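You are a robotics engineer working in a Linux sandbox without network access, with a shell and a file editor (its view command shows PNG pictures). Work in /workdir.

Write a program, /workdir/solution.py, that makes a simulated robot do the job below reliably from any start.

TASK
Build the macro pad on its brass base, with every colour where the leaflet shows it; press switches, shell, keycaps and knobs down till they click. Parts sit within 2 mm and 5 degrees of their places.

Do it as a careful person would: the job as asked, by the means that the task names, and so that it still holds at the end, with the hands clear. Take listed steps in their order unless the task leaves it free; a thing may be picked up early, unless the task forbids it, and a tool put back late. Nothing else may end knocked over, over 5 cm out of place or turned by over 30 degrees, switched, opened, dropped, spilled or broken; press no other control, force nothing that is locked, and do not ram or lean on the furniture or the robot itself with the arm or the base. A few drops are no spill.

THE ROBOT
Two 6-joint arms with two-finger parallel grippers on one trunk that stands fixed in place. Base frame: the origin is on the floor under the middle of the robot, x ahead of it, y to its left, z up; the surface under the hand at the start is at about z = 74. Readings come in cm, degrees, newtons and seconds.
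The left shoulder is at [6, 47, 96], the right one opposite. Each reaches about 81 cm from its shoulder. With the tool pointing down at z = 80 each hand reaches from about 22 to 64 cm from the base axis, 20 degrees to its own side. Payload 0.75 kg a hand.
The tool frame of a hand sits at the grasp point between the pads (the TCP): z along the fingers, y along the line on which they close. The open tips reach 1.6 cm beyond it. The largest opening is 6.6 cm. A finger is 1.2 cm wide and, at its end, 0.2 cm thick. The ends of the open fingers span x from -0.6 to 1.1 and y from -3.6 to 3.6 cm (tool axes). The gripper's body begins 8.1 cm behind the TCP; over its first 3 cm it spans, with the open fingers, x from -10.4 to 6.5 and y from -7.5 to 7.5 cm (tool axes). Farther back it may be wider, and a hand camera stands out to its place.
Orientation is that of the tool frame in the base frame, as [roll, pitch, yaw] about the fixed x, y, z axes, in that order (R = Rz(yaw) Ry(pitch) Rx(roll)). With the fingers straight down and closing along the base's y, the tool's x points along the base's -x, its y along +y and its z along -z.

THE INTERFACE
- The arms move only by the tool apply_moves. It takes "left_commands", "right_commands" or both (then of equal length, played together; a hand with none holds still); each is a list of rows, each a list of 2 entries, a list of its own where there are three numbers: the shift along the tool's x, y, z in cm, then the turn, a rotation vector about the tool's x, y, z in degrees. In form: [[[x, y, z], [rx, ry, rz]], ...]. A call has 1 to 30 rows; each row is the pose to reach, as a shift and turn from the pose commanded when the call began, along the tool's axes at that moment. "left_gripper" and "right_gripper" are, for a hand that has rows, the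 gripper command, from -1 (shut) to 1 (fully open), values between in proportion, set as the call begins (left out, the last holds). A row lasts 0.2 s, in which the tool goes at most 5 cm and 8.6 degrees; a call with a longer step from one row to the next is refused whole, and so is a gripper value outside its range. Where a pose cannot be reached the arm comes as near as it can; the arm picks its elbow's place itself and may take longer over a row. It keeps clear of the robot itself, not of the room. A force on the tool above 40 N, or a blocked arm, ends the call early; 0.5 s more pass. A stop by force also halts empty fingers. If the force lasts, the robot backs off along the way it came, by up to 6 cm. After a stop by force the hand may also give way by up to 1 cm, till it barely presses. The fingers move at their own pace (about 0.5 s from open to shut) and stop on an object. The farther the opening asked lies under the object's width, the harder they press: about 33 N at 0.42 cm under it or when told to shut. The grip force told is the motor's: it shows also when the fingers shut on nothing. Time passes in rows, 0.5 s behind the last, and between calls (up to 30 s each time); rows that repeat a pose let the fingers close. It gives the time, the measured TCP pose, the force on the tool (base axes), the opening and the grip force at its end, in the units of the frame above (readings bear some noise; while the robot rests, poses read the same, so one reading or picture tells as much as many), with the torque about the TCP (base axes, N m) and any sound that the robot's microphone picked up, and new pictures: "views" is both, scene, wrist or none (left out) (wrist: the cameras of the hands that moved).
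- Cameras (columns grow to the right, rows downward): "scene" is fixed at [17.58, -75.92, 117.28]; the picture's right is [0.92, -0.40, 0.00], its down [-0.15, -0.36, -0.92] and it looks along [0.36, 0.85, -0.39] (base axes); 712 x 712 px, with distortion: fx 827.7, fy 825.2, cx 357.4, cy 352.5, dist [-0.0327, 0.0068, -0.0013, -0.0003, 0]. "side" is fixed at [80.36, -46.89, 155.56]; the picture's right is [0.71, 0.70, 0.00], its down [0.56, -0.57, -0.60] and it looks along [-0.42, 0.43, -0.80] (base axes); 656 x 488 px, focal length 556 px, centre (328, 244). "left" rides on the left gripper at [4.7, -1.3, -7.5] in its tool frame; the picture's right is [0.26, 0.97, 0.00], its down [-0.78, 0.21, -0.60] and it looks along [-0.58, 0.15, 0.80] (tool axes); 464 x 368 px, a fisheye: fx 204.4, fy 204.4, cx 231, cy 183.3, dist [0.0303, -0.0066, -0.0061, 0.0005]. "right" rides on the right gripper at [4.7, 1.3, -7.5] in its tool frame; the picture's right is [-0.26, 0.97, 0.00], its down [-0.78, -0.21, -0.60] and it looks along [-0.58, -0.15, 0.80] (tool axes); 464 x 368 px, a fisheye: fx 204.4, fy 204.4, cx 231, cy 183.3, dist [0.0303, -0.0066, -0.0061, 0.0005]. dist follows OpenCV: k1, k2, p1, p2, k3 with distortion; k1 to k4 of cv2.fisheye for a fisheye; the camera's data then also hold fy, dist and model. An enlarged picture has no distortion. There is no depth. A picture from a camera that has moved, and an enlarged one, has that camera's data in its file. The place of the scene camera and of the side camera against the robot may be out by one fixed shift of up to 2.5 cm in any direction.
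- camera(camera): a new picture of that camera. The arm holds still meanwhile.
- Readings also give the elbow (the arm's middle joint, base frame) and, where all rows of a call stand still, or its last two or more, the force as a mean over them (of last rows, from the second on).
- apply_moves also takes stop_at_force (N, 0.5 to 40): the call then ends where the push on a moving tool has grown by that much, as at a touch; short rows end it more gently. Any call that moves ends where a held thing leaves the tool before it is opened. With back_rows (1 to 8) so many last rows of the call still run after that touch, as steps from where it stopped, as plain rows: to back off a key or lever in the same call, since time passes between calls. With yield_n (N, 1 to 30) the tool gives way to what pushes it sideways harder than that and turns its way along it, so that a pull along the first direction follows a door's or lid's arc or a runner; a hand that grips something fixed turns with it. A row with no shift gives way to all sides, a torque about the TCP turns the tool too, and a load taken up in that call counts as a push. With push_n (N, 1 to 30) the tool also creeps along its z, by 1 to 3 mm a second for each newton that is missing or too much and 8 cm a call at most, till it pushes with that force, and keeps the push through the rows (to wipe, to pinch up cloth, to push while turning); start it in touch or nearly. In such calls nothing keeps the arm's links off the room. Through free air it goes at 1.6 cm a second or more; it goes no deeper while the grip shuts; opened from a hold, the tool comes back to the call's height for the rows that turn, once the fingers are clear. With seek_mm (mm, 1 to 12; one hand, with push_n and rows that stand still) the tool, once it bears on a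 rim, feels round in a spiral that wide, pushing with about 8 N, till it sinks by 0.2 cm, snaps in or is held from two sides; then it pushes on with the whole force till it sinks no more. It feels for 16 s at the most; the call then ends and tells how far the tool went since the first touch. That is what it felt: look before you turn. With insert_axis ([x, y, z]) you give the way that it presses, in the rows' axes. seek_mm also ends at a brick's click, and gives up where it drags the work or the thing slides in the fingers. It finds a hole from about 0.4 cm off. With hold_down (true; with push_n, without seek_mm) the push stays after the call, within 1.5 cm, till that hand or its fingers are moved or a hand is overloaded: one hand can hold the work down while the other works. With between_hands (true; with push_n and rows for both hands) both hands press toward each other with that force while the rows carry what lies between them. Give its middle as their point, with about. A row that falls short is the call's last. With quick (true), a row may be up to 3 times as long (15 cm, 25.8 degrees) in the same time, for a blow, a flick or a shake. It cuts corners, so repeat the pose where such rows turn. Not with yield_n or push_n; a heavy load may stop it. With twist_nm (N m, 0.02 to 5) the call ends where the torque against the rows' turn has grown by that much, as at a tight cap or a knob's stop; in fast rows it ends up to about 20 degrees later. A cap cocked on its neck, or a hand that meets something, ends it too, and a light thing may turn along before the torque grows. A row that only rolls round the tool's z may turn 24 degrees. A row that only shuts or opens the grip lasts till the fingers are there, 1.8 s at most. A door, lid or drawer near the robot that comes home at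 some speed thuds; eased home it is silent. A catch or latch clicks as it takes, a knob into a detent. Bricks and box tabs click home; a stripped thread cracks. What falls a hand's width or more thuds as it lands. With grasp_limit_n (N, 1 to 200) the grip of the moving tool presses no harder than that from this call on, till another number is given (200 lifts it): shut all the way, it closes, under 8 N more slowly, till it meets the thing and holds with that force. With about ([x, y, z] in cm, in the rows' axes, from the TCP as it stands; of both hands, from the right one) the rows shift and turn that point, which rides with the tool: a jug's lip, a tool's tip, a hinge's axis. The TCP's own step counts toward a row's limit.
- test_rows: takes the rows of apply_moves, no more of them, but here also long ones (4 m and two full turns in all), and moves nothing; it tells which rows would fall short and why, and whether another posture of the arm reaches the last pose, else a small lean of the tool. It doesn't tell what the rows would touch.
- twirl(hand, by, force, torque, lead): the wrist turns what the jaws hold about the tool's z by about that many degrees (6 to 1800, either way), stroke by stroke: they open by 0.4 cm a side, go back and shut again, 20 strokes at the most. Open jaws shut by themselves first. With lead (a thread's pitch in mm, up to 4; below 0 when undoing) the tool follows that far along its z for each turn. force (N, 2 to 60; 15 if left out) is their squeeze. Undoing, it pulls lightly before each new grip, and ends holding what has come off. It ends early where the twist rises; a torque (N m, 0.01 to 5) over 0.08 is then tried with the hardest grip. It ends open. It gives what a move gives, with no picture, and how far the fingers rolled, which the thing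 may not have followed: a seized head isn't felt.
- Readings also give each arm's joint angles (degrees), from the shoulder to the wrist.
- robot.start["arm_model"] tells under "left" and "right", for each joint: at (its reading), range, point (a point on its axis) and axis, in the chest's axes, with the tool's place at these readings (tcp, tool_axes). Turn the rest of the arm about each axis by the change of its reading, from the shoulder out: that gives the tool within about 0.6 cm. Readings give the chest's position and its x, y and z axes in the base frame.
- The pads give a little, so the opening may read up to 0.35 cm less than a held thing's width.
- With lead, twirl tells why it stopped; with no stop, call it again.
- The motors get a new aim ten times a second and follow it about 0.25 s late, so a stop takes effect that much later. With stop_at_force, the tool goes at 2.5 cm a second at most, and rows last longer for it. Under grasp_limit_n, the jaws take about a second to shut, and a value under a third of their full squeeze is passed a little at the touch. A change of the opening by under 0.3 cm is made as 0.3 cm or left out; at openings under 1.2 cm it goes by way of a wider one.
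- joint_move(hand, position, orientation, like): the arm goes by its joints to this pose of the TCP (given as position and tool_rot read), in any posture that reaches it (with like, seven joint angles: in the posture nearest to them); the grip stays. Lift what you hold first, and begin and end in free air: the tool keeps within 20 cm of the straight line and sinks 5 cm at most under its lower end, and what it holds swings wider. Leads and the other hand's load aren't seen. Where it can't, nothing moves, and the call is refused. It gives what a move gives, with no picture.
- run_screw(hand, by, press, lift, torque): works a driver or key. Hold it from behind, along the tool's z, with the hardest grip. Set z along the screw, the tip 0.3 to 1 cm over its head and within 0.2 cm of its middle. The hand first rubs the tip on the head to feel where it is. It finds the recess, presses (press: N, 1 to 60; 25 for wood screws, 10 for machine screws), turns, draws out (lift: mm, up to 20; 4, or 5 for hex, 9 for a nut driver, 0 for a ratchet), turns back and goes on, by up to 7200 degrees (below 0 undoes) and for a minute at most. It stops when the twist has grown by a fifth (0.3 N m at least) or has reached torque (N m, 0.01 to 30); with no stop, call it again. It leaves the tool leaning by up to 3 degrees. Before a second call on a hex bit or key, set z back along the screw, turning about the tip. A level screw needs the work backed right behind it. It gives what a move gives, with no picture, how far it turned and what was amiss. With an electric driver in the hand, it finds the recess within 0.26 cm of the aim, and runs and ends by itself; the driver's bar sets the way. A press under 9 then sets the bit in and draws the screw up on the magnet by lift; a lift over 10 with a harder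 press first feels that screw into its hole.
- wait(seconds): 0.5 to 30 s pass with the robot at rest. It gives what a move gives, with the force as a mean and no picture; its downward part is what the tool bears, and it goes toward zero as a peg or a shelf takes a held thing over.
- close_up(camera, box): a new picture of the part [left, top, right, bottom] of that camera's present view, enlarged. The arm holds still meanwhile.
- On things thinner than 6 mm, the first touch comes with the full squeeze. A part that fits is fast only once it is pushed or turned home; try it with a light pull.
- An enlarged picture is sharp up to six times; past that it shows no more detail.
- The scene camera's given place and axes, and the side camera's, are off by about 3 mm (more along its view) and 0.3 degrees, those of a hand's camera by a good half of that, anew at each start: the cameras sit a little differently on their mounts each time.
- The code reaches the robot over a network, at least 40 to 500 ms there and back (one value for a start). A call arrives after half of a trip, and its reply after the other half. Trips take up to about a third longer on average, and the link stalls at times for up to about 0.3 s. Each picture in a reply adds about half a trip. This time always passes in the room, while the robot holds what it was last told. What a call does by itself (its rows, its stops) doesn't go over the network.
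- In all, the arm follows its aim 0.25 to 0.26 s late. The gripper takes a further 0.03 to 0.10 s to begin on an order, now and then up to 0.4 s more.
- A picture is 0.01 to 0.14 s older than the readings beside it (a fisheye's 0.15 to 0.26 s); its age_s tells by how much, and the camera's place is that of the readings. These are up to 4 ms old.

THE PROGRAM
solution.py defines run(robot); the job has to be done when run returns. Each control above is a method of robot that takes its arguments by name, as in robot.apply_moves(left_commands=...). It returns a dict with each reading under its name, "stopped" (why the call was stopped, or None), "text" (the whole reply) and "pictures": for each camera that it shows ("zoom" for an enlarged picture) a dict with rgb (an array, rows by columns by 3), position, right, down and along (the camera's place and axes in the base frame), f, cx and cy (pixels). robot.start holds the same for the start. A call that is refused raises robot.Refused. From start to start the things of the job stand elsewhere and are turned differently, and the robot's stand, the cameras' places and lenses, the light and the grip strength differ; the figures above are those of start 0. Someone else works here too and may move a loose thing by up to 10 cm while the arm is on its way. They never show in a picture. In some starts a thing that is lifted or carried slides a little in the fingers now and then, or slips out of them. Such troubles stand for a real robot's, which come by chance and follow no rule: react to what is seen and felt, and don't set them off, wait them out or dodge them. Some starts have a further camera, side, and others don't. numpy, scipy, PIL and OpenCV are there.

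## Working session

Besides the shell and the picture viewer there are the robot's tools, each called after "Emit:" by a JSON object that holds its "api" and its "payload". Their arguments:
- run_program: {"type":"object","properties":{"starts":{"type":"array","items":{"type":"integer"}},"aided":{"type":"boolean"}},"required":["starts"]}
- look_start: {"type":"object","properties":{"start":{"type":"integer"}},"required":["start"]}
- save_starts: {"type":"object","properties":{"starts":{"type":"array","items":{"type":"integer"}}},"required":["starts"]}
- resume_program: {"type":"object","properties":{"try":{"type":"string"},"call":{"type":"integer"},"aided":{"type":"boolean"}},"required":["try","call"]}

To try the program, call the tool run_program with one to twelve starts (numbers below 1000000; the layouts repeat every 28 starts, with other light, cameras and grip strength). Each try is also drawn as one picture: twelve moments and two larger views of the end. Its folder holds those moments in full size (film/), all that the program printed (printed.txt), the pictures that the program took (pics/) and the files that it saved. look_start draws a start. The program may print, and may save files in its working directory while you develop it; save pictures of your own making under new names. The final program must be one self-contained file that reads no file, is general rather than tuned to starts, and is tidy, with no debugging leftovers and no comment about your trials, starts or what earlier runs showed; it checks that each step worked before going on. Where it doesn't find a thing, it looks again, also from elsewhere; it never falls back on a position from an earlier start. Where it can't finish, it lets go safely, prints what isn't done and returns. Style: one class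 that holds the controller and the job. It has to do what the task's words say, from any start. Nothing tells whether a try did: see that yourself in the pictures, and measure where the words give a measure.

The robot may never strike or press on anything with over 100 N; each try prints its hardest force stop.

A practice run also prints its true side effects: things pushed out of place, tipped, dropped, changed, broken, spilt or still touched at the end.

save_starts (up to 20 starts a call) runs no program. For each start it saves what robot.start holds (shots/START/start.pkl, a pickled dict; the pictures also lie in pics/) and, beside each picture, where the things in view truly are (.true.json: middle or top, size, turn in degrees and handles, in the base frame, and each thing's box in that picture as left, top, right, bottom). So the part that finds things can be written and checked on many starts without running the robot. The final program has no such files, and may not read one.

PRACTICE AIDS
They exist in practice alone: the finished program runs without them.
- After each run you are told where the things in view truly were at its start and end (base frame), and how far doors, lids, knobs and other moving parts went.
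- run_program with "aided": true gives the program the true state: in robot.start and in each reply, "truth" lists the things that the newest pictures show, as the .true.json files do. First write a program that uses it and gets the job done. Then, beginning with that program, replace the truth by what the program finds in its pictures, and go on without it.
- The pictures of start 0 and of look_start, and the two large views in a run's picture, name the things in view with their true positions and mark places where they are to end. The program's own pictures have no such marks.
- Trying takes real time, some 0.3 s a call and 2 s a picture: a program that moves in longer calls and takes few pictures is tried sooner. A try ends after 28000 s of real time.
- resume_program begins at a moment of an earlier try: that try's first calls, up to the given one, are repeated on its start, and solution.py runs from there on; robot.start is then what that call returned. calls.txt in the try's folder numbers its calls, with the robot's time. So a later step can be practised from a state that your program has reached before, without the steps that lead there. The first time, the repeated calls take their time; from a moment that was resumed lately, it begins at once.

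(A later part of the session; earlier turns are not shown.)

```bash
cd /workdir && cat src/40_builder.py
```

```text
# ---------------------------------------------------------------- the job

TABLE = 74.0
TRAVEL = TABLE + 8.5
WORKPLACE = frame((28.4, -2.5, TABLE), (0, 0, -90))         # both hands reach the pad here, pointing down
LOOKOUTS = [(x, y) for x in (30, 43, 55) for y in (-6, 10, 25, 40)]     # of the left hand; the right one mirrors them
TIP = np.array([0.385, 0.0, 1.52])                          # middle of the fingertips in the tool frame
OPEN = 6.6
WRIST = 20.0                                                # how far the wrist lies behind the tool
REACH = 57.3                                                # farthest that a wrist works from its shoulder
TIPPINGS = [(0, 0, 0), (20, 0, 0), (-20, 0, 0), (0, 20, 0), (0, -20, 0)]
TRIES = 6

# A joint comes to rest this far (degrees) behind its command: the middle and half the width of its friction band.
LAG = np.array([-0.06, -1.15, -0.3, 0.0, 0.0, 0.0])
BAND = np.array([0.11, 1.25, 0.3, 0.15, 0.27, 0.2])
SHAKE = np.array([0.4, 0, 0, 0.8, 1.0, 0.8])
STIR = np.array([[0.45, 0, 0, 0, 0, 0], [0, 0, 0, 0, 1.2, 0]]).T
STIFFNESS = np.array([4.3, 4.3, 4.3, 2.1, 2.1, 2.1])        # N m per degree
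SHOULDER, ELBOW, SPIN = 1, 2, 5
PRECISION = np.array([0.015, 0.015, 0.2, 0.7, 0.7, 0.3])    # how nearly a fine step should meet its pose

Trouble = RuntimeError


def grasp(tips, turn, lean=0):
    """Tool pose with the fingertips at a point, the camera's side at a yaw, and the wrist leaning to that side."""
    return frame(tips, (0, 0, turn)) @ frame(turn=(0, lean, 0)) @ DOWN @ frame(-TIP)


def tipped(thing, pose, turn):
    """A pose turned about the thing's middle."""
    middle = frame((0, 0, thing.top / 2))
    return pose @ middle @ frame(turn=turn) @ inv(middle)


def better(fit_a, fit_b, factor):
    return fit_a.ok and fit_a.score > fit_b.score + 0.02 and (fit_a.evidence > factor * fit_b.evidence or not fit_b.ok)


def stance(thing):
    """The pose that a thing takes between the fingers: they set a small one upright if it leans toward either."""
    return tipped(thing, thing.pose, (-thing.small * np.degrees(np.arcsin(thing.pose[2, 1])), 0, 0))


def covers(thing, places, margin=0.0):
    """Whether places lie within a margin of a thing's outline, seen from above."""
    if thing.pose is None:
        return np.False_
    return (np.abs(apply(inv(levelled(thing.pose, 0)), places)[..., :2]) < np.add(thing.half, margin)).all(-1)


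class PadBuilder:
    """Drags the base to where both hands reach it, builds the pad there, and puts pad and trays back.

    One Kalman filter holds the places of all things and the error of each hand's readings. As that error
    changes with posture, the filter also remembers what it was when the working hand last stood over the pad.
    """

    def __init__(self, robot):
        self.robot = robot
        self.left, self.right = self.hands = [self.new_hand(name) for name in ("left", "right")]
        self.things = things_of_the_job()
        self.pad, self.case_tray, self.key_tray, *self.parts = self.things
        self.trays = self.case_tray, self.key_tray
        self.at_pad = SimpleNamespace(hand=None, error=np.zeros(6), looked=None)
        for k, item in enumerate([*self.hands, self.at_pad, *self.things]):
            item.block = slice(6 * k, 6 * k + 6)
        self.doubt = np.kron(np.eye(3 + len(self.things)), doubt_of(0.5, 3))
        self.mating = None
        self.read(robot.start)

    # ------------------------------------------------------------ readings and frames

    def new_hand(self, name):
        start = self.robot.start
        tool, eye = tool_of(start, name), view_of(start["pictures"][name])
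        return SimpleNamespace(name=name, side=1 if name == "left" else -1, chain=chain_of(start, name),
                               command=tool, rest=np.zeros(6), eye=eye, lens=inv(tool) @ eye.T,
                               mount=inv(tool) @ eye.T, error=np.zeros(6), looked=tool, white=None,
                               adrift=True, held=None, grip=None, hold=None, source=None)

    def read(self, reply):
        for hand in self.hands:
            hand.tool = tool_of(reply, hand.name)
            joints = np.array(reply[hand.name + "_joint angles"])[JOINTS]
            exact = backward(hand.chain, hand.tool, joints)
            hand.joints = joints if exact is None else exact
            hand.opening = reply[hand.name + "_gripper_width"]
        sounds = " ".join(line for line in reply["text"].splitlines() if line.startswith("heard"))
        if self.mating and ("snap" in sounds or "click" in sounds):
            self.mating.clicked = True

    def call(self, control, **arguments):
        try:
            reply = getattr(self.robot, control)(**arguments)
        except self.robot.Refused as refusal:
            raise Trouble(f"{control} was refused: {refusal}") from refusal
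        if "left_position" in reply:
            self.read(reply)
        return reply

    def other(self, hand):
        return self.right if hand is self.left else self.left

    def hand_for(self, thing):
        return self.right if thing.small or thing is self.key_tray else self.left

    @staticmethod
    def bearing(hand, p):
        out = p - hand.chain.points[SHOULDER]
        return frame(turn=(0, 0, np.degrees(np.arctan2(out[1], out[0]))))

    def corrected(self, hand, T, sign=1):
        """Where the tool truly is when it reads T; with sign -1, what it reads when it truly is at T."""
        out = frame(turn=apply(self.bearing(hand, T[:3, 3]), sign * hand.error[3:])) @ T
        out[:3, 3] = T[:3, 3] + sign * hand.error[:3]
        return out

    def where(self, hand):
        return self.corrected(hand, hand.tool)

    def posture(self, hand, goal):
        """Joint angles that put the tool truly at a pose, or None if it is out of reach."""
        goal = self.corrected(hand, goal, -1)
        waist = yaw_of(self.bearing(hand, goal[:3, 3]))
        spin = wrap(waist + 180 - yaw_of(goal))
        joints = backward(hand.chain, goal, np.array([-hand.side * waist, 30, 80, 0, 70, -hand.side * spin]))
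        low, high = hand.chain.limits.T
        return joints if joints is not None and (low + 2 < joints).all() and (joints < high - 2).all() else None

    def reaches(self, hand, goal):
        """Whether a hand can work at a pose, with room left for corrections."""
        if apart(apply(goal, (0, 0, -WRIST)), hand.chain.points[SHOULDER]) > REACH:
            return False
        joints = self.posture(hand, goal)
        return joints is not None and abs(joints[SPIN]) < 165

    # ------------------------------------------------------------ moving

    def send(self, hand, aims, opening=None, rest=2, **options):
        """Leads the commanded pose through a list of joint angles, and lets the arm come to rest."""
        path, last = [], hand.command
        for aim in aims:
            T = forward(hand.chain, np.clip(aim, *(hand.chain.limits + (0.3, -0.3)).T))[0]
            n = steps_for(last, T, 4.8, 8.3)
            path += [between(last, T, i / n) for i in range(1, n)] + [T]
            last = T
        path += [last] * rest
        if opening is not None:
            options[hand.name + "_gripper"] = float(np.clip(2 * opening / OPEN - 1, -1, 1))
        while path:
            rows = [inv(hand.command) @ T for T in path[:30]]
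            options[hand.name + "_commands"] = [[T[:3, 3].tolist(), turn_of(T).tolist()] for T in rows]
            reply = self.call("apply_moves", **options)
            hand.command, path = path[len(rows) - 1], path[30:]
            if reply["stopped"]:
                hand.command, hand.adrift = hand.tool, True
                raise Trouble(reply["stopped"])

    def slack(self, hand):
        """How far each joint's command leads it, from the middle of its friction band."""
        aim = backward(hand.chain, hand.command, hand.joints)
        return np.zeros(6) if aim is None else aim - hand.joints - LAG

    def follow(self, hand, path, **options):
        """Runs through joint angles, commanding each joint ahead by its friction."""
        way, aims = self.slack(hand) / BAND, []
        for last, joints in zip([hand.joints] + path, path):
            way = np.clip(way + (joints - last) / 0.05, -1, 1)
            aims.append(joints + LAG + way * BAND)
        self.send(hand, aims, **options)

    def line(self, hand, goal, step=2.0, **options):
        """Moves the tool straight to a pose, `step` cm at a time."""
        start, goal = hand.tool, self.corrected(hand, goal, -1)
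        n, path = steps_for(start, goal, step, 3 * step), [hand.joints]
        for i in range(n):
            path.append(backward(hand.chain, between(start, goal, (i + 1) / n), path[-1]))
            if path[-1] is None:
                raise Trouble("a place is out of reach")
        self.follow(hand, path[1:], **options)

    def lowest(self, hand, tool):
        """The least height at which the tool may pass a place. A part is carried low, so that it can't fall far."""
        if not hand.held:
            return TRAVEL
        points = apply(tool @ hand.grip, hand.held.form.edges[::7, :3])
        tops = [apply(thing.pose, (0, 0, thing.top))[2] for thing in (self.pad, *self.trays, *self.lying())
                if covers(thing, points, 2.5).any()]
        return max(tops + [TABLE + 1.2]) + 1.2 + tool[2, 3] - points[:, 2].min()

    def swing(self, hand, goal, **options):
        """Moves the tool to a pose by its joints, starting and ending gently and not dipping on the way."""
        end = self.posture(hand, goal)
        if end is None:
            raise Trouble("a place is out of reach")
        n = int(np.ceil(np.max(np.abs(end - hand.joints) / (2.5, 2.5, 4, 5, 5, 5)))) + 1
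        shares = (1 - np.cos(np.pi * np.arange(n + 1) / n)) / 2
        path = [hand.joints + share * (end - hand.joints) for share in shares]
        poses = np.array([forward(hand.chain, joints)[0] for joints in path])
        places = poses[:, :3, 3]
        if hand.held:
            least = [places[0, 2], *(self.lowest(hand, T) - hand.error[2] for T in poses[1:-1]), places[-1, 2]]
            places[1:-1, 2] = (least - 0.5 * np.linalg.norm(places[1:-1, None, :2] - places[:, :2], axis=2)).max(1)
        else:
            places[:, 2] = np.maximum(places[:, 2], np.interp(shares, (0, 1), places[[0, -1], 2]))
        exact = [backward(hand.chain, T, joints) for T, joints in zip(poses, path)]
        self.follow(hand, [rough if joints is None else joints for joints, rough in zip(exact, path)][1:], **options)

    def rise(self, hand, by, step=0.7):
        """Goes straight up, or up and toward the shoulder where the arm is too stretched for that."""
        goal = shifted(self.where(hand), (0, 0, by))
        if self.posture(hand, goal) is None:
            goal = shifted(goal, apply(self.bearing(hand, goal[:3, 3]), (-0.4 * by, 0, 0)))
        self.line(hand, goal, step)

    def lift(self, hand):
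        """Rises clear of everything round the tool."""
        short = self.lowest(hand, self.where(hand)) - self.where(hand)[2, 3]
        if short > 0.4:
            self.rise(hand, short, 1.5)

    def travel(self, hand, goal, **options):
        """Goes to a pose over the top of everything."""
        self.lift(hand)
        extra = max(self.lowest(hand, goal) - goal[2, 3], 0)
        self.swing(hand, shifted(goal, (0, 0, extra)), **options)
        if extra > 0.6:
            self.line(hand, goal, 1.5)

    def jump(self, hand, goal):
        """Goes to a pose in free air by the robot's own joint move, which also sets the commanded pose anew."""
        joints = self.posture(hand, goal)
        joints = hand.joints if joints is None else joints
        goal = forward(hand.chain, joints + LAG)[0]
        angles = Rotation.from_matrix(goal[:3, :3]).as_euler("xyz", degrees=True)
        self.call("joint_move", hand=hand.name, position=goal[:3, 3].tolist(), orientation=angles.tolist(),
                  like=np.insert(joints, 2, 0).tolist())
        hand.command, hand.adrift = goal, False

    @staticmethod
    def parking(hand):
        return grasp((31, 33 * hand.side, TABLE + 17), 90 * hand.side)

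    def park(self, hand):
        if np.linalg.norm(gap(hand.tool, self.parking(hand))[:3]) > 4:
            self.travel(hand, self.parking(hand))

    def fingers(self, hand, opening, **options):
        self.send(hand, [], opening=opening, rest=4, **options)

    def creep(self, hand, miss, shake=1.0):
        """Moves the tips one small step, never upward. The sticky elbow stays if it can, and a fading shake frees the wrist."""
        tool, rates = forward(hand.chain, hand.joints)
        rates[:3] += np.radians(np.cross(rates[3:].T, tool[:3, :3] @ TIP)).T
        miss, rates = miss / PRECISION, rates / PRECISION[:, None]
        step = np.insert(np.linalg.lstsq(np.delete(rates, ELBOW, 1), miss, rcond=None)[0], ELBOW, 0)
        if np.abs(miss - rates @ step).max() > 2:
            step = np.linalg.lstsq(rates, miss, rcond=None)[0]
        slack = np.where(SHAKE * shake > 0, hand.rest, self.slack(hand))
        if step[SHOULDER] > 0.05:
            slack[SHOULDER] = max(slack[SHOULDER], 0.55)
        else:
            step[SHOULDER], slack[SHOULDER] = 0, min(slack[SHOULDER], 0.3)
        aim = hand.joints + LAG + slack + step
        self.send(hand, [aim + SHAKE * shake * share for share in (1, -0.7, 0.4, 0)], rest=1)
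        hand.rest += 0.3 * (shake == 1) * np.clip(self.slack(hand) - hand.rest, -0.35, 0.35)

    def miss(self, hand, goal):
        """Shift and turn that would take the fingertips to where they are with the tool at a pose."""
        return gap(self.where(hand) @ frame(TIP), goal @ frame(TIP))

    def lower(self, hand, goal, height=0.0, within=0.05, shake=1.0):
        """Lets the tool down till it stands at a height over a pose, or bears on something. Gives the height reached."""
        stalls = trims = 0
        for _ in range(25):
            miss = self.miss(hand, goal)
            above = -miss[2] - height
            trims += above < 0.08
            if stalls >= 2 or trims > 4 or (above < 0.08 and np.hypot(*miss[:2]) < within):
                break
            drop = np.clip(above, 0, max(0.3, above / 2)) * (above > 0.08)
            z = hand.tool[2, 3]
            self.creep(hand, np.r_[0.9 * miss[:2], -drop, 0.7 * miss[3:]], shake)
            stalls = (stalls + 1) * (drop > 0 and z - hand.tool[2, 3] < 0.25 * drop)
        return -self.miss(hand, goal)[2]

    def align(self, hand, goal, height, within, sag):
        """Lowers the tool, and comes down anew whenever it ends up aside, or lower than it may sag."""
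        for attempt in range(5):
            if attempt:
                self.rise(hand, 1.2)
            over = self.lower(hand, goal, height, within) - height
            if over > 0.3 or (over > -sag and np.hypot(*self.miss(hand, goal)[:2]) < within + 0.04):
                break
        return over

    def stir(self, hand):
< truncated lines 300-590 >
..."""Brings the fingers round a thing, looking at it twice on the way down, and shuts them."""
        def goal(height=0.0):
            return shifted(stance(thing) @ hold.grip, (0, 0, height))

        clear, tray = max(thing.top - thing.tips, 0), thing in self.trays
        self.park(self.other(hand))
        self.travel(hand, goal(clear + 2.5 + 6 * tray), opening=hold.opening)
        self.doubt[thing.block, thing.block] += doubt_of((0.2, 0.2, 0), (0, 0, 0.5))
        self.insist(hand, thing)
        if tray or apart(self.where(hand)[:3, 3], goal()[:3, 3]) > 0.5:
            self.line(hand, goal(clear + 2), 0.6)
        self.lower(hand, goal(), clear + 0.6, 0.2)
        if not tray:
            self.insist(hand, thing, wary=False)
        if self.align(hand, goal(), 0, 0.08, 0.15) > 0.4:
            raise Trouble(f"the fingers don't get round the {thing.name}")
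        self.fingers(hand, 0, grasp_limit_n=thing.squeeze)
        if not max(hold.width - 0.4, 0.1) < hand.opening < hold.width + 0.15:
            thing.known = False
            raise Trouble(f"the grip on the {thing.name} missed")
        hand.held, hand.grip, hand.hold = thing, inv(self.where(hand)) @ stance(thing), hold

    def let_go(self, hand):
        """Opens the fingers round what they hold, and lifts them clear."""
        self.relax(hand)
        thing, hand.held = hand.held, None
        pose = self.where(hand) @ hand.grip
        if thing.rest:
            self.suppose(thing, pose, 0.2, 2)
        else:
            self.suppose(thing, levelled(pose, TABLE), (0.3, 0.3, 0.02), (0.05, 0.05, 1.5))
        self.fingers(hand, min(hand.hold.opening, hand.hold.width + 0.9))
        self.rise(hand, 3)

    def drag(self, hand, thing, stops):
        """Slides the pad or a tray over the table through level poses, with all that lies on it, and looks at it there."""
        hold = self.choose_hold(hand, thing, stops[-1])
        if hold is None:
            raise Trouble(f"the {thing.name} is out of reach")
        self.seize(hand, thing, hold)
        thing.home = thing.pose if thing.home is None else thing.home
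        riders = [(part, inv(thing.pose) @ part.pose) for part in self.lying() if covers(thing, part.pose[:3, 3])]
        try:
            for stop in stops:
                self.line(hand, shifted(stop, (0, 0, 0.05)) @ inv(hand.grip), 0.9)
            beyond = shifted(stop, (*gap(self.where(hand) @ hand.grip, stop)[:2], 0.05)) @ inv(hand.grip)
            if self.posture(hand, beyond) is not None:
                self.line(hand, beyond, 0.5)
        finally:
            self.let_go(hand)
            for part, place in riders:
                self.suppose(part, thing.pose @ place, 0.4, 2)
        if thing in self.trays:
            self.rise(hand, 6, 1.5)
        self.insist(hand, thing)

    # ------------------------------------------------------------ bringing things within reach

    def move_pad(self, goal):
        """Drags the pad to a pose, passing between the trays only straight toward or away from the robot."""
        near, far = sorted((self.pad.pose[:3, 3], goal[:3, 3]), key=lambda p: p[0])
        corner = frame((near[0] + 3, far[1], TABLE), turn_of(goal))
        hand = min(self.hands, key=lambda hand: (hand.held is not None, apart(far, hand.chain.points[SHOULDER]) - hand.side))
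        self.at_pad.hand = None
        self.drag(hand, self.pad, [corner, goal] if far[0] > corner[0, 3] else [goal])

    def haul(self, tray, goal):
        """Drags a tray to a pose, and finds the parts on it before and after."""
        hand = self.hand_for(tray)
        self.search(hand, [part for part in self.parts if self.hand_for(part) is hand], tray.pose[:3, 3])
        riders = [part for part in self.lying() if covers(tray, part.pose[:3, 3])]
        try:
            self.drag(hand, tray, [goal])
        finally:
            for part in riders:
                part.known = False
        self.search(hand, riders, tray.pose[:3, 3])

    def bring_near(self, hand, part):
        """Hauls the tray under a part toward the robot till the hand reaches all that lies on it."""
        tray = self.key_tray if part.small else self.case_tray
        self.find(hand, tray)
        if not covers(tray, part.pose[:3, 3]):
            raise Trouble(f"the {part.name} is out of reach")
        way = unit(np.array([-1.0, -(tray is self.key_tray), 0]))
        places = [each.pose[:3, 3] for each in self.lying() if covers(tray, each.pose[:3, 3])]
        for length in np.arange(2, 16, 0.5):
            if max(apart(p + length * way, hand.chain.points[SHOULDER]) for p in places) < REACH - 1.5:
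                break
        self.haul(tray, shifted(tray.pose, length * way))

    def ready_pad(self, hand):
        """Sees to it that both hands reach the pad, and that this one has had a good look at it."""
        if hand.held and not hand.held.small and not (self.pad.known and self.at_pad.hand is hand):
            self.put_down(hand)
        self.find(hand, self.pad)
        if not all(self.reaches(self.hand_for(part), self.over(part, (0, 0, part.tips))) for part in self.parts):
            self.move_pad(WORKPLACE)
        if self.at_pad.hand is not hand:
            self.park(self.other(hand))
            for height in (9, 4):
                goal = self.pad.pose @ grasp((0, 0, self.pad.top + height), 90 + 90 * hand.side)
                self.travel(hand, goal, opening=None if hand.held else OPEN)
                self.insist(hand, self.pad)
            self.at_pad.hand = hand
            self.copy_error(hand, self.at_pad)

    # ------------------------------------------------------------ building

    def over(self, part, tips):
        """Tool pose with the fingertips at a point of a part that is in its place."""
        return self.pad.pose @ part.place @ grasp(tips, 90 + 90 * self.hand_for(part).side)

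    def pick(self, hand, part):
        self.find(hand, part)
        if self.choose_hold(hand, part, WORKPLACE @ part.place) is None:
            self.bring_near(hand, part)
            self.find(hand, part)
        hold = self.choose_hold(hand, part, WORKPLACE @ part.place)
        if hold is None:
            raise Trouble(f"the {part.name} is out of reach")
        self.seize(hand, part, hold)
        if not covers(self.pad, part.pose[:3, 3]):
            hand.source = hand.tool @ hand.grip
        self.lift(hand)
        self.measure_grip(hand)

    @staticmethod
    def overreach(hand):
        """How much farther down the held part the fingertips are than they should be."""
        return hand.held.tips - apply(inv(hand.grip), TIP)[2]

    def insert(self, hand, part):
        """Carries the held part over its place on the pad and lets it down as far as it slides."""
        def goal(height=0.0):
            return shifted(self.pad.pose @ part.place @ inv(hand.grip), (0, 0, height))

        self.park(self.other(hand))
        self.copy_error(self.at_pad, hand)
        self.travel(hand, goal(part.entry + 2.3) if part.small else goal(3.7) @ frame((0, 4.5 * hand.side, 0)))
        self.measure_grip(hand)
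        self.insist(hand, self.pad)
        if apart(self.where(hand)[:3, 3], goal()[:3, 3]) > 0.8:
            self.line(hand, goal(4.5), 0.6)
        if not part.small:
            self.align(hand, goal(), 3.0, 0.1, 0.5)
        self.lower(hand, goal(), part.entry + 0.9, 0.12)
        self.measure_grip(hand)
        self.measure(hand, self.pad, wary=False)
        self.align(hand, goal(), part.entry + 0.1, 0.04, 0.25)
        for stirred in (False, True):
            if stirred:
                self.stir(hand)
                self.measure_grip(hand)
            height = self.lower(hand, goal(), 0.15 * (part.kind == "switch"), 0.2, 0.5)
            if height < part.free + np.clip(self.overreach(hand), 0, 0.15):
                return
        raise Trouble(f"the {part.name} doesn't slide into its place")

    def press(self, hand, part, most):
        """Presses ever harder till a click is heard."""
        for force in range(8, most + 1, 6):
            if not part.clicked:
                self.bear(hand, force)

    def tap(self, hand, part):
        """Presses a part that lies in its place with the shut fingertips."""
        self.mating, goal = part, self.over(part, part.button)
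        if np.linalg.norm(gap(self.where(hand), shifted(goal, (0, 0, 2)))[:3]) > 1:
            self.line(hand, shifted(goal, (0, 0, 2)), 0.6)
        self.fingers(hand, 0, grasp_limit_n=200)
        self.lower(hand, goal, 0.55)
        self.lower(hand, goal, 0, 0.2)
        self.press(hand, part, 20)
        self.relax(hand)
        self.rise(hand, 3)

    def sits(self, hand, part):
        """Looks at the pad and at a part on it. Tells whether the part lies in its place, pressed home or not."""
        part.known = False
        self.doubt[self.pad.block, self.pad.block] += doubt_of((0.1, 0.1, 0), (0, 0, 0.5))
        bare, self.pad.form = self.pad.form, shape(self.pad.form, moved(part.form, part.place))
        try:
            whole = self.measure(hand, self.pad, wary=False)
        finally:
            self.pad.form = bare
        part.known = self.measure(hand, part)
        if self.at_pad.hand is hand:
            self.copy_error(hand, self.at_pad)
        return part.known and self.in_place(part, part.pose) and (whole or part.small)

    def in_place(self, part, pose):
        off = inv(self.pad.pose @ part.place) @ pose
        turn = abs(yaw_of(off)) if part.period else 0
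        return np.hypot(*off[:2, 3]) < 0.2 and off[2, 3] < 0.4 and tilt_of(off) < (7 if part.small else 2.5) and turn < 5

    def lies_ready(self, hand, part):
        """Whether a part that isn't held lies in its place already."""
        self.find(hand, part)
        if apart(part.pose[:3, 3], (self.pad.pose @ part.place)[:3, 3]) > 1:
            return False
        self.travel(hand, self.over(part, (0, 0, part.top + 2)), opening=OPEN)
        return self.sits(hand, part)

    def lay(self, hand, part):
        """Takes a part and lays it in its place. It is pressed in the same go, unless the fingers are in its way."""
        if not hand.held and covers(self.pad, part.pose[:3, 3]):
            self.pick(hand, part)
        self.ready_pad(hand)
        if not hand.held:
            self.pick(hand, part)
        if self.overreach(hand) > 0.35:
            self.put_down(hand)
            raise Trouble(f"the {part.name} was gripped too low")
        self.mating = part
        self.insert(hand, part)
        if part.kind != "switch":
            self.press(hand, part, 20 if part.button else 8)
            if part.button and not part.clicked:
                self.measure_grip(hand)
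                if not self.in_place(part, self.where(hand) @ hand.grip):
                    raise Trouble(f"the {part.name} doesn't go down")
        self.let_go(hand)
        if not self.sits(hand, part) and not part.clicked:
            raise Trouble(f"the {part.name} doesn't lie in its place")

    def assemble(self, part):
        """Puts a part in its place on the pad, and presses it till it clicks if it is one that does."""
        hand = self.hand_for(part)
        if not part.clicked and (hand.held or not self.lies_ready(hand, part)):
            self.lay(hand, part)
        if part.button and not part.clicked:
            self.tap(hand, part)
        if part.button and not part.clicked:
            raise Trouble(f"the {part.name} hasn't clicked")
        self.pad.form = shape(self.pad.form, moved(part.form, part.place))
        if not part.small:
            self.pad.colour, self.pad.face = part.colour, part.seat + part.face
        self.pad.top = max(self.pad.top, part.seat + part.top)
        self.parts.remove(part)
        part.known = False

    # ------------------------------------------------------------ the whole job

    def put_down(self, hand):
        """Lays the held part back where it was taken from."""
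        part = hand.held
        goal = self.corrected(hand, hand.source @ inv(hand.grip))
        self.travel(hand, shifted(goal, (0, 0, 2.5)))
        self.align(hand, goal, 0.8, 0.05, 0.3)
        self.lower(hand, goal, 0, 0.2)
        self.let_go(hand)
        part.known = False

    def recover(self, keep=False):
        """Gets both hands into free air after a mishap. A part that is still held is kept or laid back."""
        for hand in self.hands:
            thing = hand.held
            if thing and (thing.clicked or not thing.rest or hand.opening < hand.hold.width - 0.4):
                self.let_go(hand)
                thing.known = False
            elif self.where(hand)[2, 3] < TRAVEL - 1:
                self.relax(hand)
                if not thing:
                    self.fingers(hand, min(hand.opening + 1, OPEN))
            self.lift(hand)
            if hand.adrift:
                self.jump(hand, self.where(hand))
            if hand.held and not keep:
                self.put_down(hand)

    def persist(self, step, *arguments):
        """Tries a step till it works, with a fresh grip on every other try. Tells whether it did."""
        for attempt in range(TRIES):
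            try:
                if attempt:
                    self.recover(keep=attempt % 2 == 1)
                step(*arguments)
                return True
            except Trouble as trouble:
                print(f"Try {attempt + 1}: {trouble}.")
        if step != self.recover:
            self.persist(self.recover)
        return False

    def wake(self):
        """Brings each hand to its own side, the one that is farther over first."""
        for hand in sorted(self.hands, key=lambda hand: -hand.side * hand.tool[1, 3]):
            self.jump(hand, self.parking(hand))
            self.find_fingers(hand)

    def survey(self):
        self.find(self.left, self.pad)
        for hand, tray in zip(self.hands, self.trays):
            parts = [part for part in self.parts if self.hand_for(part) is hand]
            self.search(hand, parts + [tray], self.pad.pose[:3, 3] + (3, 26 * hand.side, 0))

    def put_back(self, thing):
        if thing.home is not None:
            self.find(self.hand_for(thing), thing)
            astray = apart(thing.pose[:3, 3], thing.home[:3, 3]) > 1.5
            if astray and thing is self.pad:
                self.move_pad(thing.home)
            elif astray:
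                self.haul(thing, thing.home)

    def run(self):
        going = self.persist(self.wake) and self.persist(self.survey)
        while going and self.parts:
            going = self.persist(self.assemble, self.parts[0])
        undone = [f"fitting the {part.name}" for part in self.parts]
        undone += [f"putting the {thing.name} back" for thing in (*self.trays, self.pad)
                   if not self.persist(self.put_back, thing)]
        for hand in self.hands:
            self.persist(self.park, hand)
        print("Not done: " + ", ".join(undone) + "." if undone else "The macro pad is built.")
```

```bash
cd /workdir && sed -n 298,592p src/40_builder.py
```

```text
    def stir(self, hand):
        """Leads the tool round in small circles while it bears on something, so that a part finds its hole."""
        aim = hand.joints + LAG + self.slack(hand)
        turns = np.linspace(0, 3, 25)
        self.send(hand, [aim + np.sin(np.pi * turn / 3) ** 0.5 * STIR @ (np.cos(2 * np.pi * turn), np.sin(2 * np.pi * turn))
                         for turn in turns[1:-1]] + [aim])

    def bear(self, hand, force):
        """Pushes straight down from where the tool is: each joint is led ahead by its share of the load."""
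        give = -np.degrees(forward(hand.chain, hand.joints)[1][2]) / 100 * force / STIFFNESS
        slack = self.slack(hand)
        lead = give + BAND * np.sign(give) * (np.abs(give) > 0.05)
        self.send(hand, [hand.joints + LAG + slack + (lead - slack) * share for share in (1 / 3, 2 / 3, 1)])

    def relax(self, hand):
        """Leads every joint to where it stands, so that the tool presses on nothing."""
        self.send(hand, [hand.joints + LAG])

    # ------------------------------------------------------------ measuring

    def picture(self, hand, box=None):
        """A view from a hand's camera, whole or enlarged, set at the camera's true place."""
        if box is None:
            view = view_of(self.call("camera", camera=hand.name)["pictures"][hand.name])
        else:
            view = view_of(self.call("close_up", camera=hand.name, box=[float(b) for b in box])["pictures"]["zoom"])
        view.reading = view.T @ inv(hand.lens)
        view.T = self.corrected(hand, view.reading) @ hand.mount
        return view

    def in_the_way(self, hand, thing=None):
        """What may hide a thing, with a margin: the hand's fingers, what they hold, and large parts that lie about."""
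        tool = self.where(hand)
        others = [(grown(finger_shape(max(hand.opening - 0.1, 0)), 0.03), tool)]
        if hand.held:
            others.append((grown(hand.held.form, 0.25 if not hand.held.small else 0.1), tool @ hand.grip))
        if thing is not None and not thing.rest:
            others += [(grown(part.form, 0.5), part.pose) for part in self.lying() if not part.small]
        return others

    def lying(self):
        """The parts that lie loose in known places."""
        return [part for part in self.parts if part.known and all(part is not hand.held for hand in self.hands)]

    def close_ups(self, hand, form, pose, others, margin, most=3):
        """Enlarged views that together show what the camera can see of a shape."""
        eye = hand.eye
        eye.T = self.where(hand) @ hand.mount
        pixels = seen_edges(eye, form, pose, others, 1.0).pixels
        if len(pixels) < 8:
            return []
        spare = margin * eye.f[0] / np.linalg.norm(pose[:3, 3] - eye.T[:3, 3])
        along = pixels[:, np.argmax(np.ptp(pixels, axis=0))]
        count = int(min(most, np.ceil(np.ptp(along) / 130)))
        share = np.minimum((along - along.min()) / np.ptp(along) * count, count - 1).astype(int)
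        size, views = np.array(eye.rgb.shape[1::-1]), []
        for k in np.unique(share):
            low, high = pixels[share == k].min(0), pixels[share == k].max(0)
            half = np.clip((high - low).max() / 2 + spare, 39, 110)
            middle = np.clip((low + high) / 2, half, size - half)
            views.append(self.picture(hand, np.r_[middle - half, middle + half]))
        return views

    def match(self, hand, thing, views, guesses, doubt, others):
        """The best fit of a thing to views from some first guesses; `ok` tells whether its shape and colour are there."""
        fits = [fit(views, thing.form, guess, doubt, others, seed) for seed, guess in enumerate(guesses)]
        if max(f.score for f in fits) < thing.good + 0.1:
            fits += [fit(views, thing.form, guesses[0], doubt, others, seed) for seed in (21, 22)]
        found = max(fits, key=lambda f: f.evidence)
        found.ok = found.score > thing.good
        if found.ok and thing.small:
            colours = [each.colour for each in self.things if each.kind == thing.kind]
            found.ok = colour_seen(views, thing, found.pose, hand.white, others, colours) == thing.colour
        if not thing.period:
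            found.pose = found.pose @ frame(turn=(0, 0, yaw_of(guesses[0]) - yaw_of(found.pose)))
        return found

    def suppose(self, thing, pose, shift, turn):
        """Forgets what was known of a thing's place, for a new guess that may be off by about these amounts."""
        thing.pose = pose
        self.doubt[thing.block] = self.doubt[:, thing.block] = 0
        self.doubt[thing.block, thing.block] = doubt_of(shift, turn)

    def expect(self, hand, thing):
        """How all errors bear on where a hand's camera sees a thing, and the covariance of that."""
        way = gap(hand.looked, hand.tool)
        way = np.linalg.norm(way[:3]) + np.linalg.norm(way[3:5]) + abs(way[5]) / 10
        self.doubt[hand.block, hand.block] += doubt_of(0.018, 0.08) * way
        hand.looked, p = hand.tool, self.where(hand)[:3, 3]
        effect = np.zeros((6, len(self.doubt)))
        effect[:, thing.block] = np.eye(6)
        effect[:, hand.block] = -lever(inv(thing.pose) @ frame(p))
        effect[:, hand.block][:, 3:] = effect[:, hand.block][:, 3:] @ self.bearing(hand, p)[:3, :3]
        glimpse = hand.held is not None and not hand.held.small
        noise = doubt_of(0.25, 1) if thing in self.trays else doubt_of(0.08, 0.6) if glimpse else doubt_of(0.02, 0.15)
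        return effect, effect @ self.doubt @ effect.T + noise

    def learn(self, hand, thing, found):
        """Shares what a fit has shown between the hand's error and the places of the things."""
        effect, doubt = self.expect(hand, thing)
        gain = self.doubt @ effect.T @ np.linalg.inv(doubt)
        change = gain @ change_of(inv(thing.pose) @ found.pose)
        self.doubt -= gain @ (doubt - found.doubt) @ gain.T
        for each in *self.hands, self.at_pad:
            each.error += change[each.block]
        for each in self.things:
            if each.pose is not None:
                each.pose = each.pose @ frame(*change[each.block].reshape(2, 3))

    def copy_error(self, source, target):
        """Hands on an estimate of a hand's error with all that is known about it."""
        target.error, target.looked = source.error.copy(), source.looked
        self.doubt[target.block] = self.doubt[source.block]
        self.doubt[:, target.block] = self.doubt[:, source.block]

    def measure(self, hand, thing, wary=True):
        """Looks closely at a thing where it should be. Tells whether it is there.

        A wary look also allows for a surprise: the thing shifted or tipped, or one key mistaken for the next.
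        """
        (effect, doubt), others = self.expect(hand, thing), self.in_the_way(hand, thing)
        margin = 0.4 + 0.5 * wary + 2.5 * np.sqrt(doubt[:2, :2].max())
        views = self.close_ups(hand, thing.form, thing.pose, others, margin)
        found = self.match(hand, thing, views, [thing.pose], doubt, others)
        if wary and thing.small:
            guesses = [tipped(thing, found.pose, turn) for turn in TIPPINGS]
            wide = self.match(hand, thing, views, guesses, doubt_of(0.25, (4, 4, 2)), others)
            if better(wide, found, 1.04):
                found = wide
                self.suppose(thing, found.pose, 5, 30)
        elif wary:
            loose, surprise = thing.rest > 0, np.zeros_like(self.doubt)
            surprise[hand.block, hand.block] = doubt_of(0.15, 0.8)
            surprise[thing.block, thing.block] = doubt_of((0.5, 0.5, 0.2 * loose), (3 * loose, 0.7 * loose, 2))
            steps = (0,) if thing in self.trays else (0, -PITCH, PITCH)
            guesses = [pose @ frame((x, 0, 0)) for pose in (found.pose, thing.pose) for x in steps]
            wide = self.match(hand, thing, views, guesses, doubt + effect @ surprise @ effect.T, others)
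            if better(wide, found, 1.15):
                found = wide
                self.doubt += surprise
        if found.ok:
            self.learn(hand, thing, found)
        return found.ok

    def insist(self, hand, thing, wary=True):
        thing.known = self.measure(hand, thing, wary)
        if not thing.known:
            raise Trouble(f"the {thing.name} isn't where it was")

    def measure_grip(self, hand):
        """Finds how the held part sits in the fingers, between which it may have slid or swung."""
        tool, part = self.where(hand), hand.held
        others = self.in_the_way(hand)[:1]
        views = self.close_ups(hand, part.form, tool @ hand.grip, others, 0.7, 2)
        for view in views:
            view.T = tool @ hand.mount
        found = self.match(hand, part, views, [tool @ hand.grip], doubt_of((0.15, 0.1, 0.2), (1.3, 2, 1.3)), others)
        if found.score < part.good + 0.08:
            swung = [tool @ frame(TIP) @ frame(turn=(0, by, 0)) @ frame(-TIP) @ hand.grip for by in (0, -12, 12, -24, 24)]
            wide = self.match(hand, part, views, swung, doubt_of((0.4, 0.1, 0.4), (2, 6, 2)), others)
            found = wide if wide.score > found.score + 0.04 else found
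        if not found.ok:
            raise Trouble(f"the {part.name} doesn't sit in the fingers as it should")
        hand.grip = inv(tool) @ found.pose

    def find_fingers(self, hand):
        """Learns how the camera sits on the hand from the outline of the fingers."""
        self.fingers(hand, 3.0)
        view = self.picture(hand, (140, 90, 324, 274))
        found = fit([view], finger_shape(hand.opening), view.T @ inv(hand.mount), doubt_of(0.2, 0.2))
        if found.score > 0.35:
            hand.mount = inv(found.pose) @ view.T

    # ------------------------------------------------------------ finding

    def look_out(self, hand, middle):
        """A whole view with a point of the table in the part that the fingers leave free, if the arm gets there."""
        for lean in (10, 20, 30, 40):
            goal = self.bearing(hand, middle) @ grasp((0, 0, 0), 180, lean)
            goal[:3, 3] = middle - goal[:3, :3] @ (hand.mount[:3, 3] + (-4, 0, 32))
            joints = self.posture(hand, goal)
            if joints is not None and joints[ELBOW] > 25:
                self.park(self.other(hand))
                self.travel(hand, goal, opening=None if hand.held else OPEN)
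                view = self.picture(hand)
                hand.white = table_tone(view, middle, self.in_the_way(hand))
                return view
        return None

    def footing(self, thing, p):
        """How high above the table a thing would lie at a place."""
        if thing.rest and covers(self.pad, p):
            return thing.seat
        on_tray = any(tray.pose is None or covers(tray, p) for tray in self.trays)
        return thing.rest if on_tray else min(thing.rest, 0.2)

    def confirm(self, hand, thing, guess):
        """Checks a sighting in enlarged views, every way round that the thing may lie, and notes its place."""
        def suppose(pose):
            stands = not thing.rest
            tilt = 0.05 if stands else 1 if thing.small else 3
            self.suppose(thing, levelled(pose, guess[2, 3]), (5, 5, 0.02 if stands else 0.5), (tilt, tilt, 10))

        ray = guess[:3, 3] - (self.where(hand) @ hand.mount)[:3, 3]
        guess = shifted(guess, ray / ray[2] * (TABLE + self.footing(thing, guess[:3, 3]) - guess[2, 3]))
        suppose(guess)
        prior, others = self.expect(hand, thing)[1], self.in_the_way(hand, thing)
        views = self.close_ups(hand, thing.form, guess, others, 1.5)
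        turns = {self.case_tray.kind: (0, 90), "board": (0, 180), "plate": (0, 180), "shell": (0, 180)}
        fits = []
        for turn in turns.get(thing.kind, (0,)):
            pose = guess @ frame(turn=(0, 0, turn))
            if thing is self.pad or 0 < thing.period < 360:
                period = min(thing.period, 180)
                pose = pose @ frame(turn=(0, 0, period * np.round(wrap(yaw_of(WORKPLACE) - yaw_of(pose)) / period)))
            elif not thing.period:
                pose = frame(pose[:3, 3]) @ frame(turn=turn_of(WORKPLACE))
            ray = apply(inv(pose), hand.eye.T[:3, 3])
            doubt = doubt_of((0.3, 0.3, 0.05), (*np.sqrt(prior.diagonal()[3:5]), 6 if thing.small else 2))
            doubt[:3, :3] += np.outer(ray, ray) / ray[2] ** 2 * prior[2, 2]
            fits.append(self.match(hand, thing, views, [pose], doubt, others))
        found = max(fits, key=lambda f: f.score)
        found.ok &= found.score > 0.42
        if found.ok:
            suppose(found.pose)
            self.learn(hand, thing, found)
        return found.ok

    def search(self, hand, things, near):
        """Looks for things round a point, and then from the other lookouts, the nearest first."""
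        lookouts = sorted([(x, hand.side * y) for x, y in LOOKOUTS], key=lambda p: apart(p, near))
        for middle in [np.array([*p[:2], TABLE]) for p in [near] + lookouts]:
            missing = [thing for thing in things if not thing.known]
            view = self.look_out(hand, middle) if missing else None
            if view is None:
                continue
            seen = [(score, thing, inv(view.T) @ pose) for thing in missing
                    for score, pose in sightings(view, thing, middle, hand.white, self.in_the_way(hand))]
            for _, thing, pose in sorted(seen, key=lambda sighting: (sighting[1] in self.trays, -sighting[0])):
                pose, last = self.corrected(hand, view.reading) @ hand.mount @ pose, thing.pose
                if not thing.known and not self.taken(pose, thing):
                    thing.known = self.confirm(hand, thing, pose)
                    thing.pose = thing.pose if thing.known else last

    def taken(self, pose, thing):
        """Whether a place is known to be that of another part."""
        return any(part.known and part.small == thing.small and apart(part.pose[:3, 3], pose[:3, 3]) < 1.2
                   for part in self.parts)

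    def find(self, hand, thing):
        """Makes sure that a thing's place is known."""
        near = (50, 20 * hand.side * (thing is not self.pad)) if thing.pose is None else thing.pose[:3, 3]
        if thing is self.pad and not thing.known:
            self.at_pad.hand = None
        self.search(hand, [thing], near)
        if not thing.known and not self.other(hand).held:
            self.search(self.other(hand), [thing], near)
        if not thing.known:
            raise Trouble(f"the {thing.name} is nowhere to be seen")

    # ------------------------------------------------------------ gripping

    def holds(self, hand, thing):
        """The ways to hold a thing, each as a cost, the tool's pose in the thing's frame and the width between the fingers."""
        turn, (hx, hy) = 90 + 90 * hand.side, thing.half
        if thing is self.pad:
            return [(0.01 * (along + lean), grasp((-hand.side * along, 0, thing.tips), turn, lean), 2 * hy)
                    for along in (0, 4, 7) for lean in (0, 10, 18, 26)]
        if thing in self.trays:
            rim = [(0.02 * abs(x), grasp((x, 0.15 - hy, thing.tips), turn), 0.3) for x in range(-8, 9)]
            rails = [(0.1 + 0.002 * abs(y), grasp((x, y, thing.tips), -90), 0.6) for x in (-5, 5) for y in range(-9, 5)]
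            return rim + rails * (thing is self.case_tray)
        return [(0.01 * abs(along) + 0.3 * higher + 0.02 * (flip > 0), grasp((along, 0, thing.tips + higher), turn + flip), 2 * hy)
                for along in ((0,) if thing.small else (0, -1.5, 1.5, -3, 3))
                for higher in (0, 0.2, 0.35) for flip in (0, 180)]

    def choose_hold(self, hand, thing, goal):
        """The hold that leaves the open fingers most clear of other things, within reach here and at a goal, or None."""
        around = [each for each in self.things if each is not thing and each.known and each is not self.other(hand).held]
        ranked = []
        for cost, grip, width in self.holds(hand, thing):
            opening, tool = min(width + (1.2 if width > 1 else 2.2), OPEN), stance(thing) @ grip
            tips = apply(tool, [TIP + (x * (0.5 + 0.35 * up), side * y, -up)
                                for x in (-1, 0, 1) for side in (-1, 1) for up in (0, 0.8, 1.6, 2.4)
                                for y in np.linspace(width / 2 + 0.1, opening / 2 + 0.2 + 0.45 * up, 4)])
            clear = min([tips[:, 2].min() - TABLE] + [clearance(each.form, apply(inv(each.pose), tips)) for each in around])
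            ranked.append(SimpleNamespace(cost=cost - min(clear, 0.25 if width > 1 else 1.0), grip=grip, width=width, opening=opening))
        ranked.sort(key=lambda hold: hold.cost)
        return next((hold for hold in ranked if all(self.reaches(hand, T @ hold.grip) for T in (stance(thing), goal))), None)

    def seize(self, hand, thing, hold):
        """Brings the fingers round a thing, looking at it twice on the way down, and shuts them."""
        def goal(height=0.0):
            return shifted(stance(thing) @ hold.grip, (0, 0, height))
```

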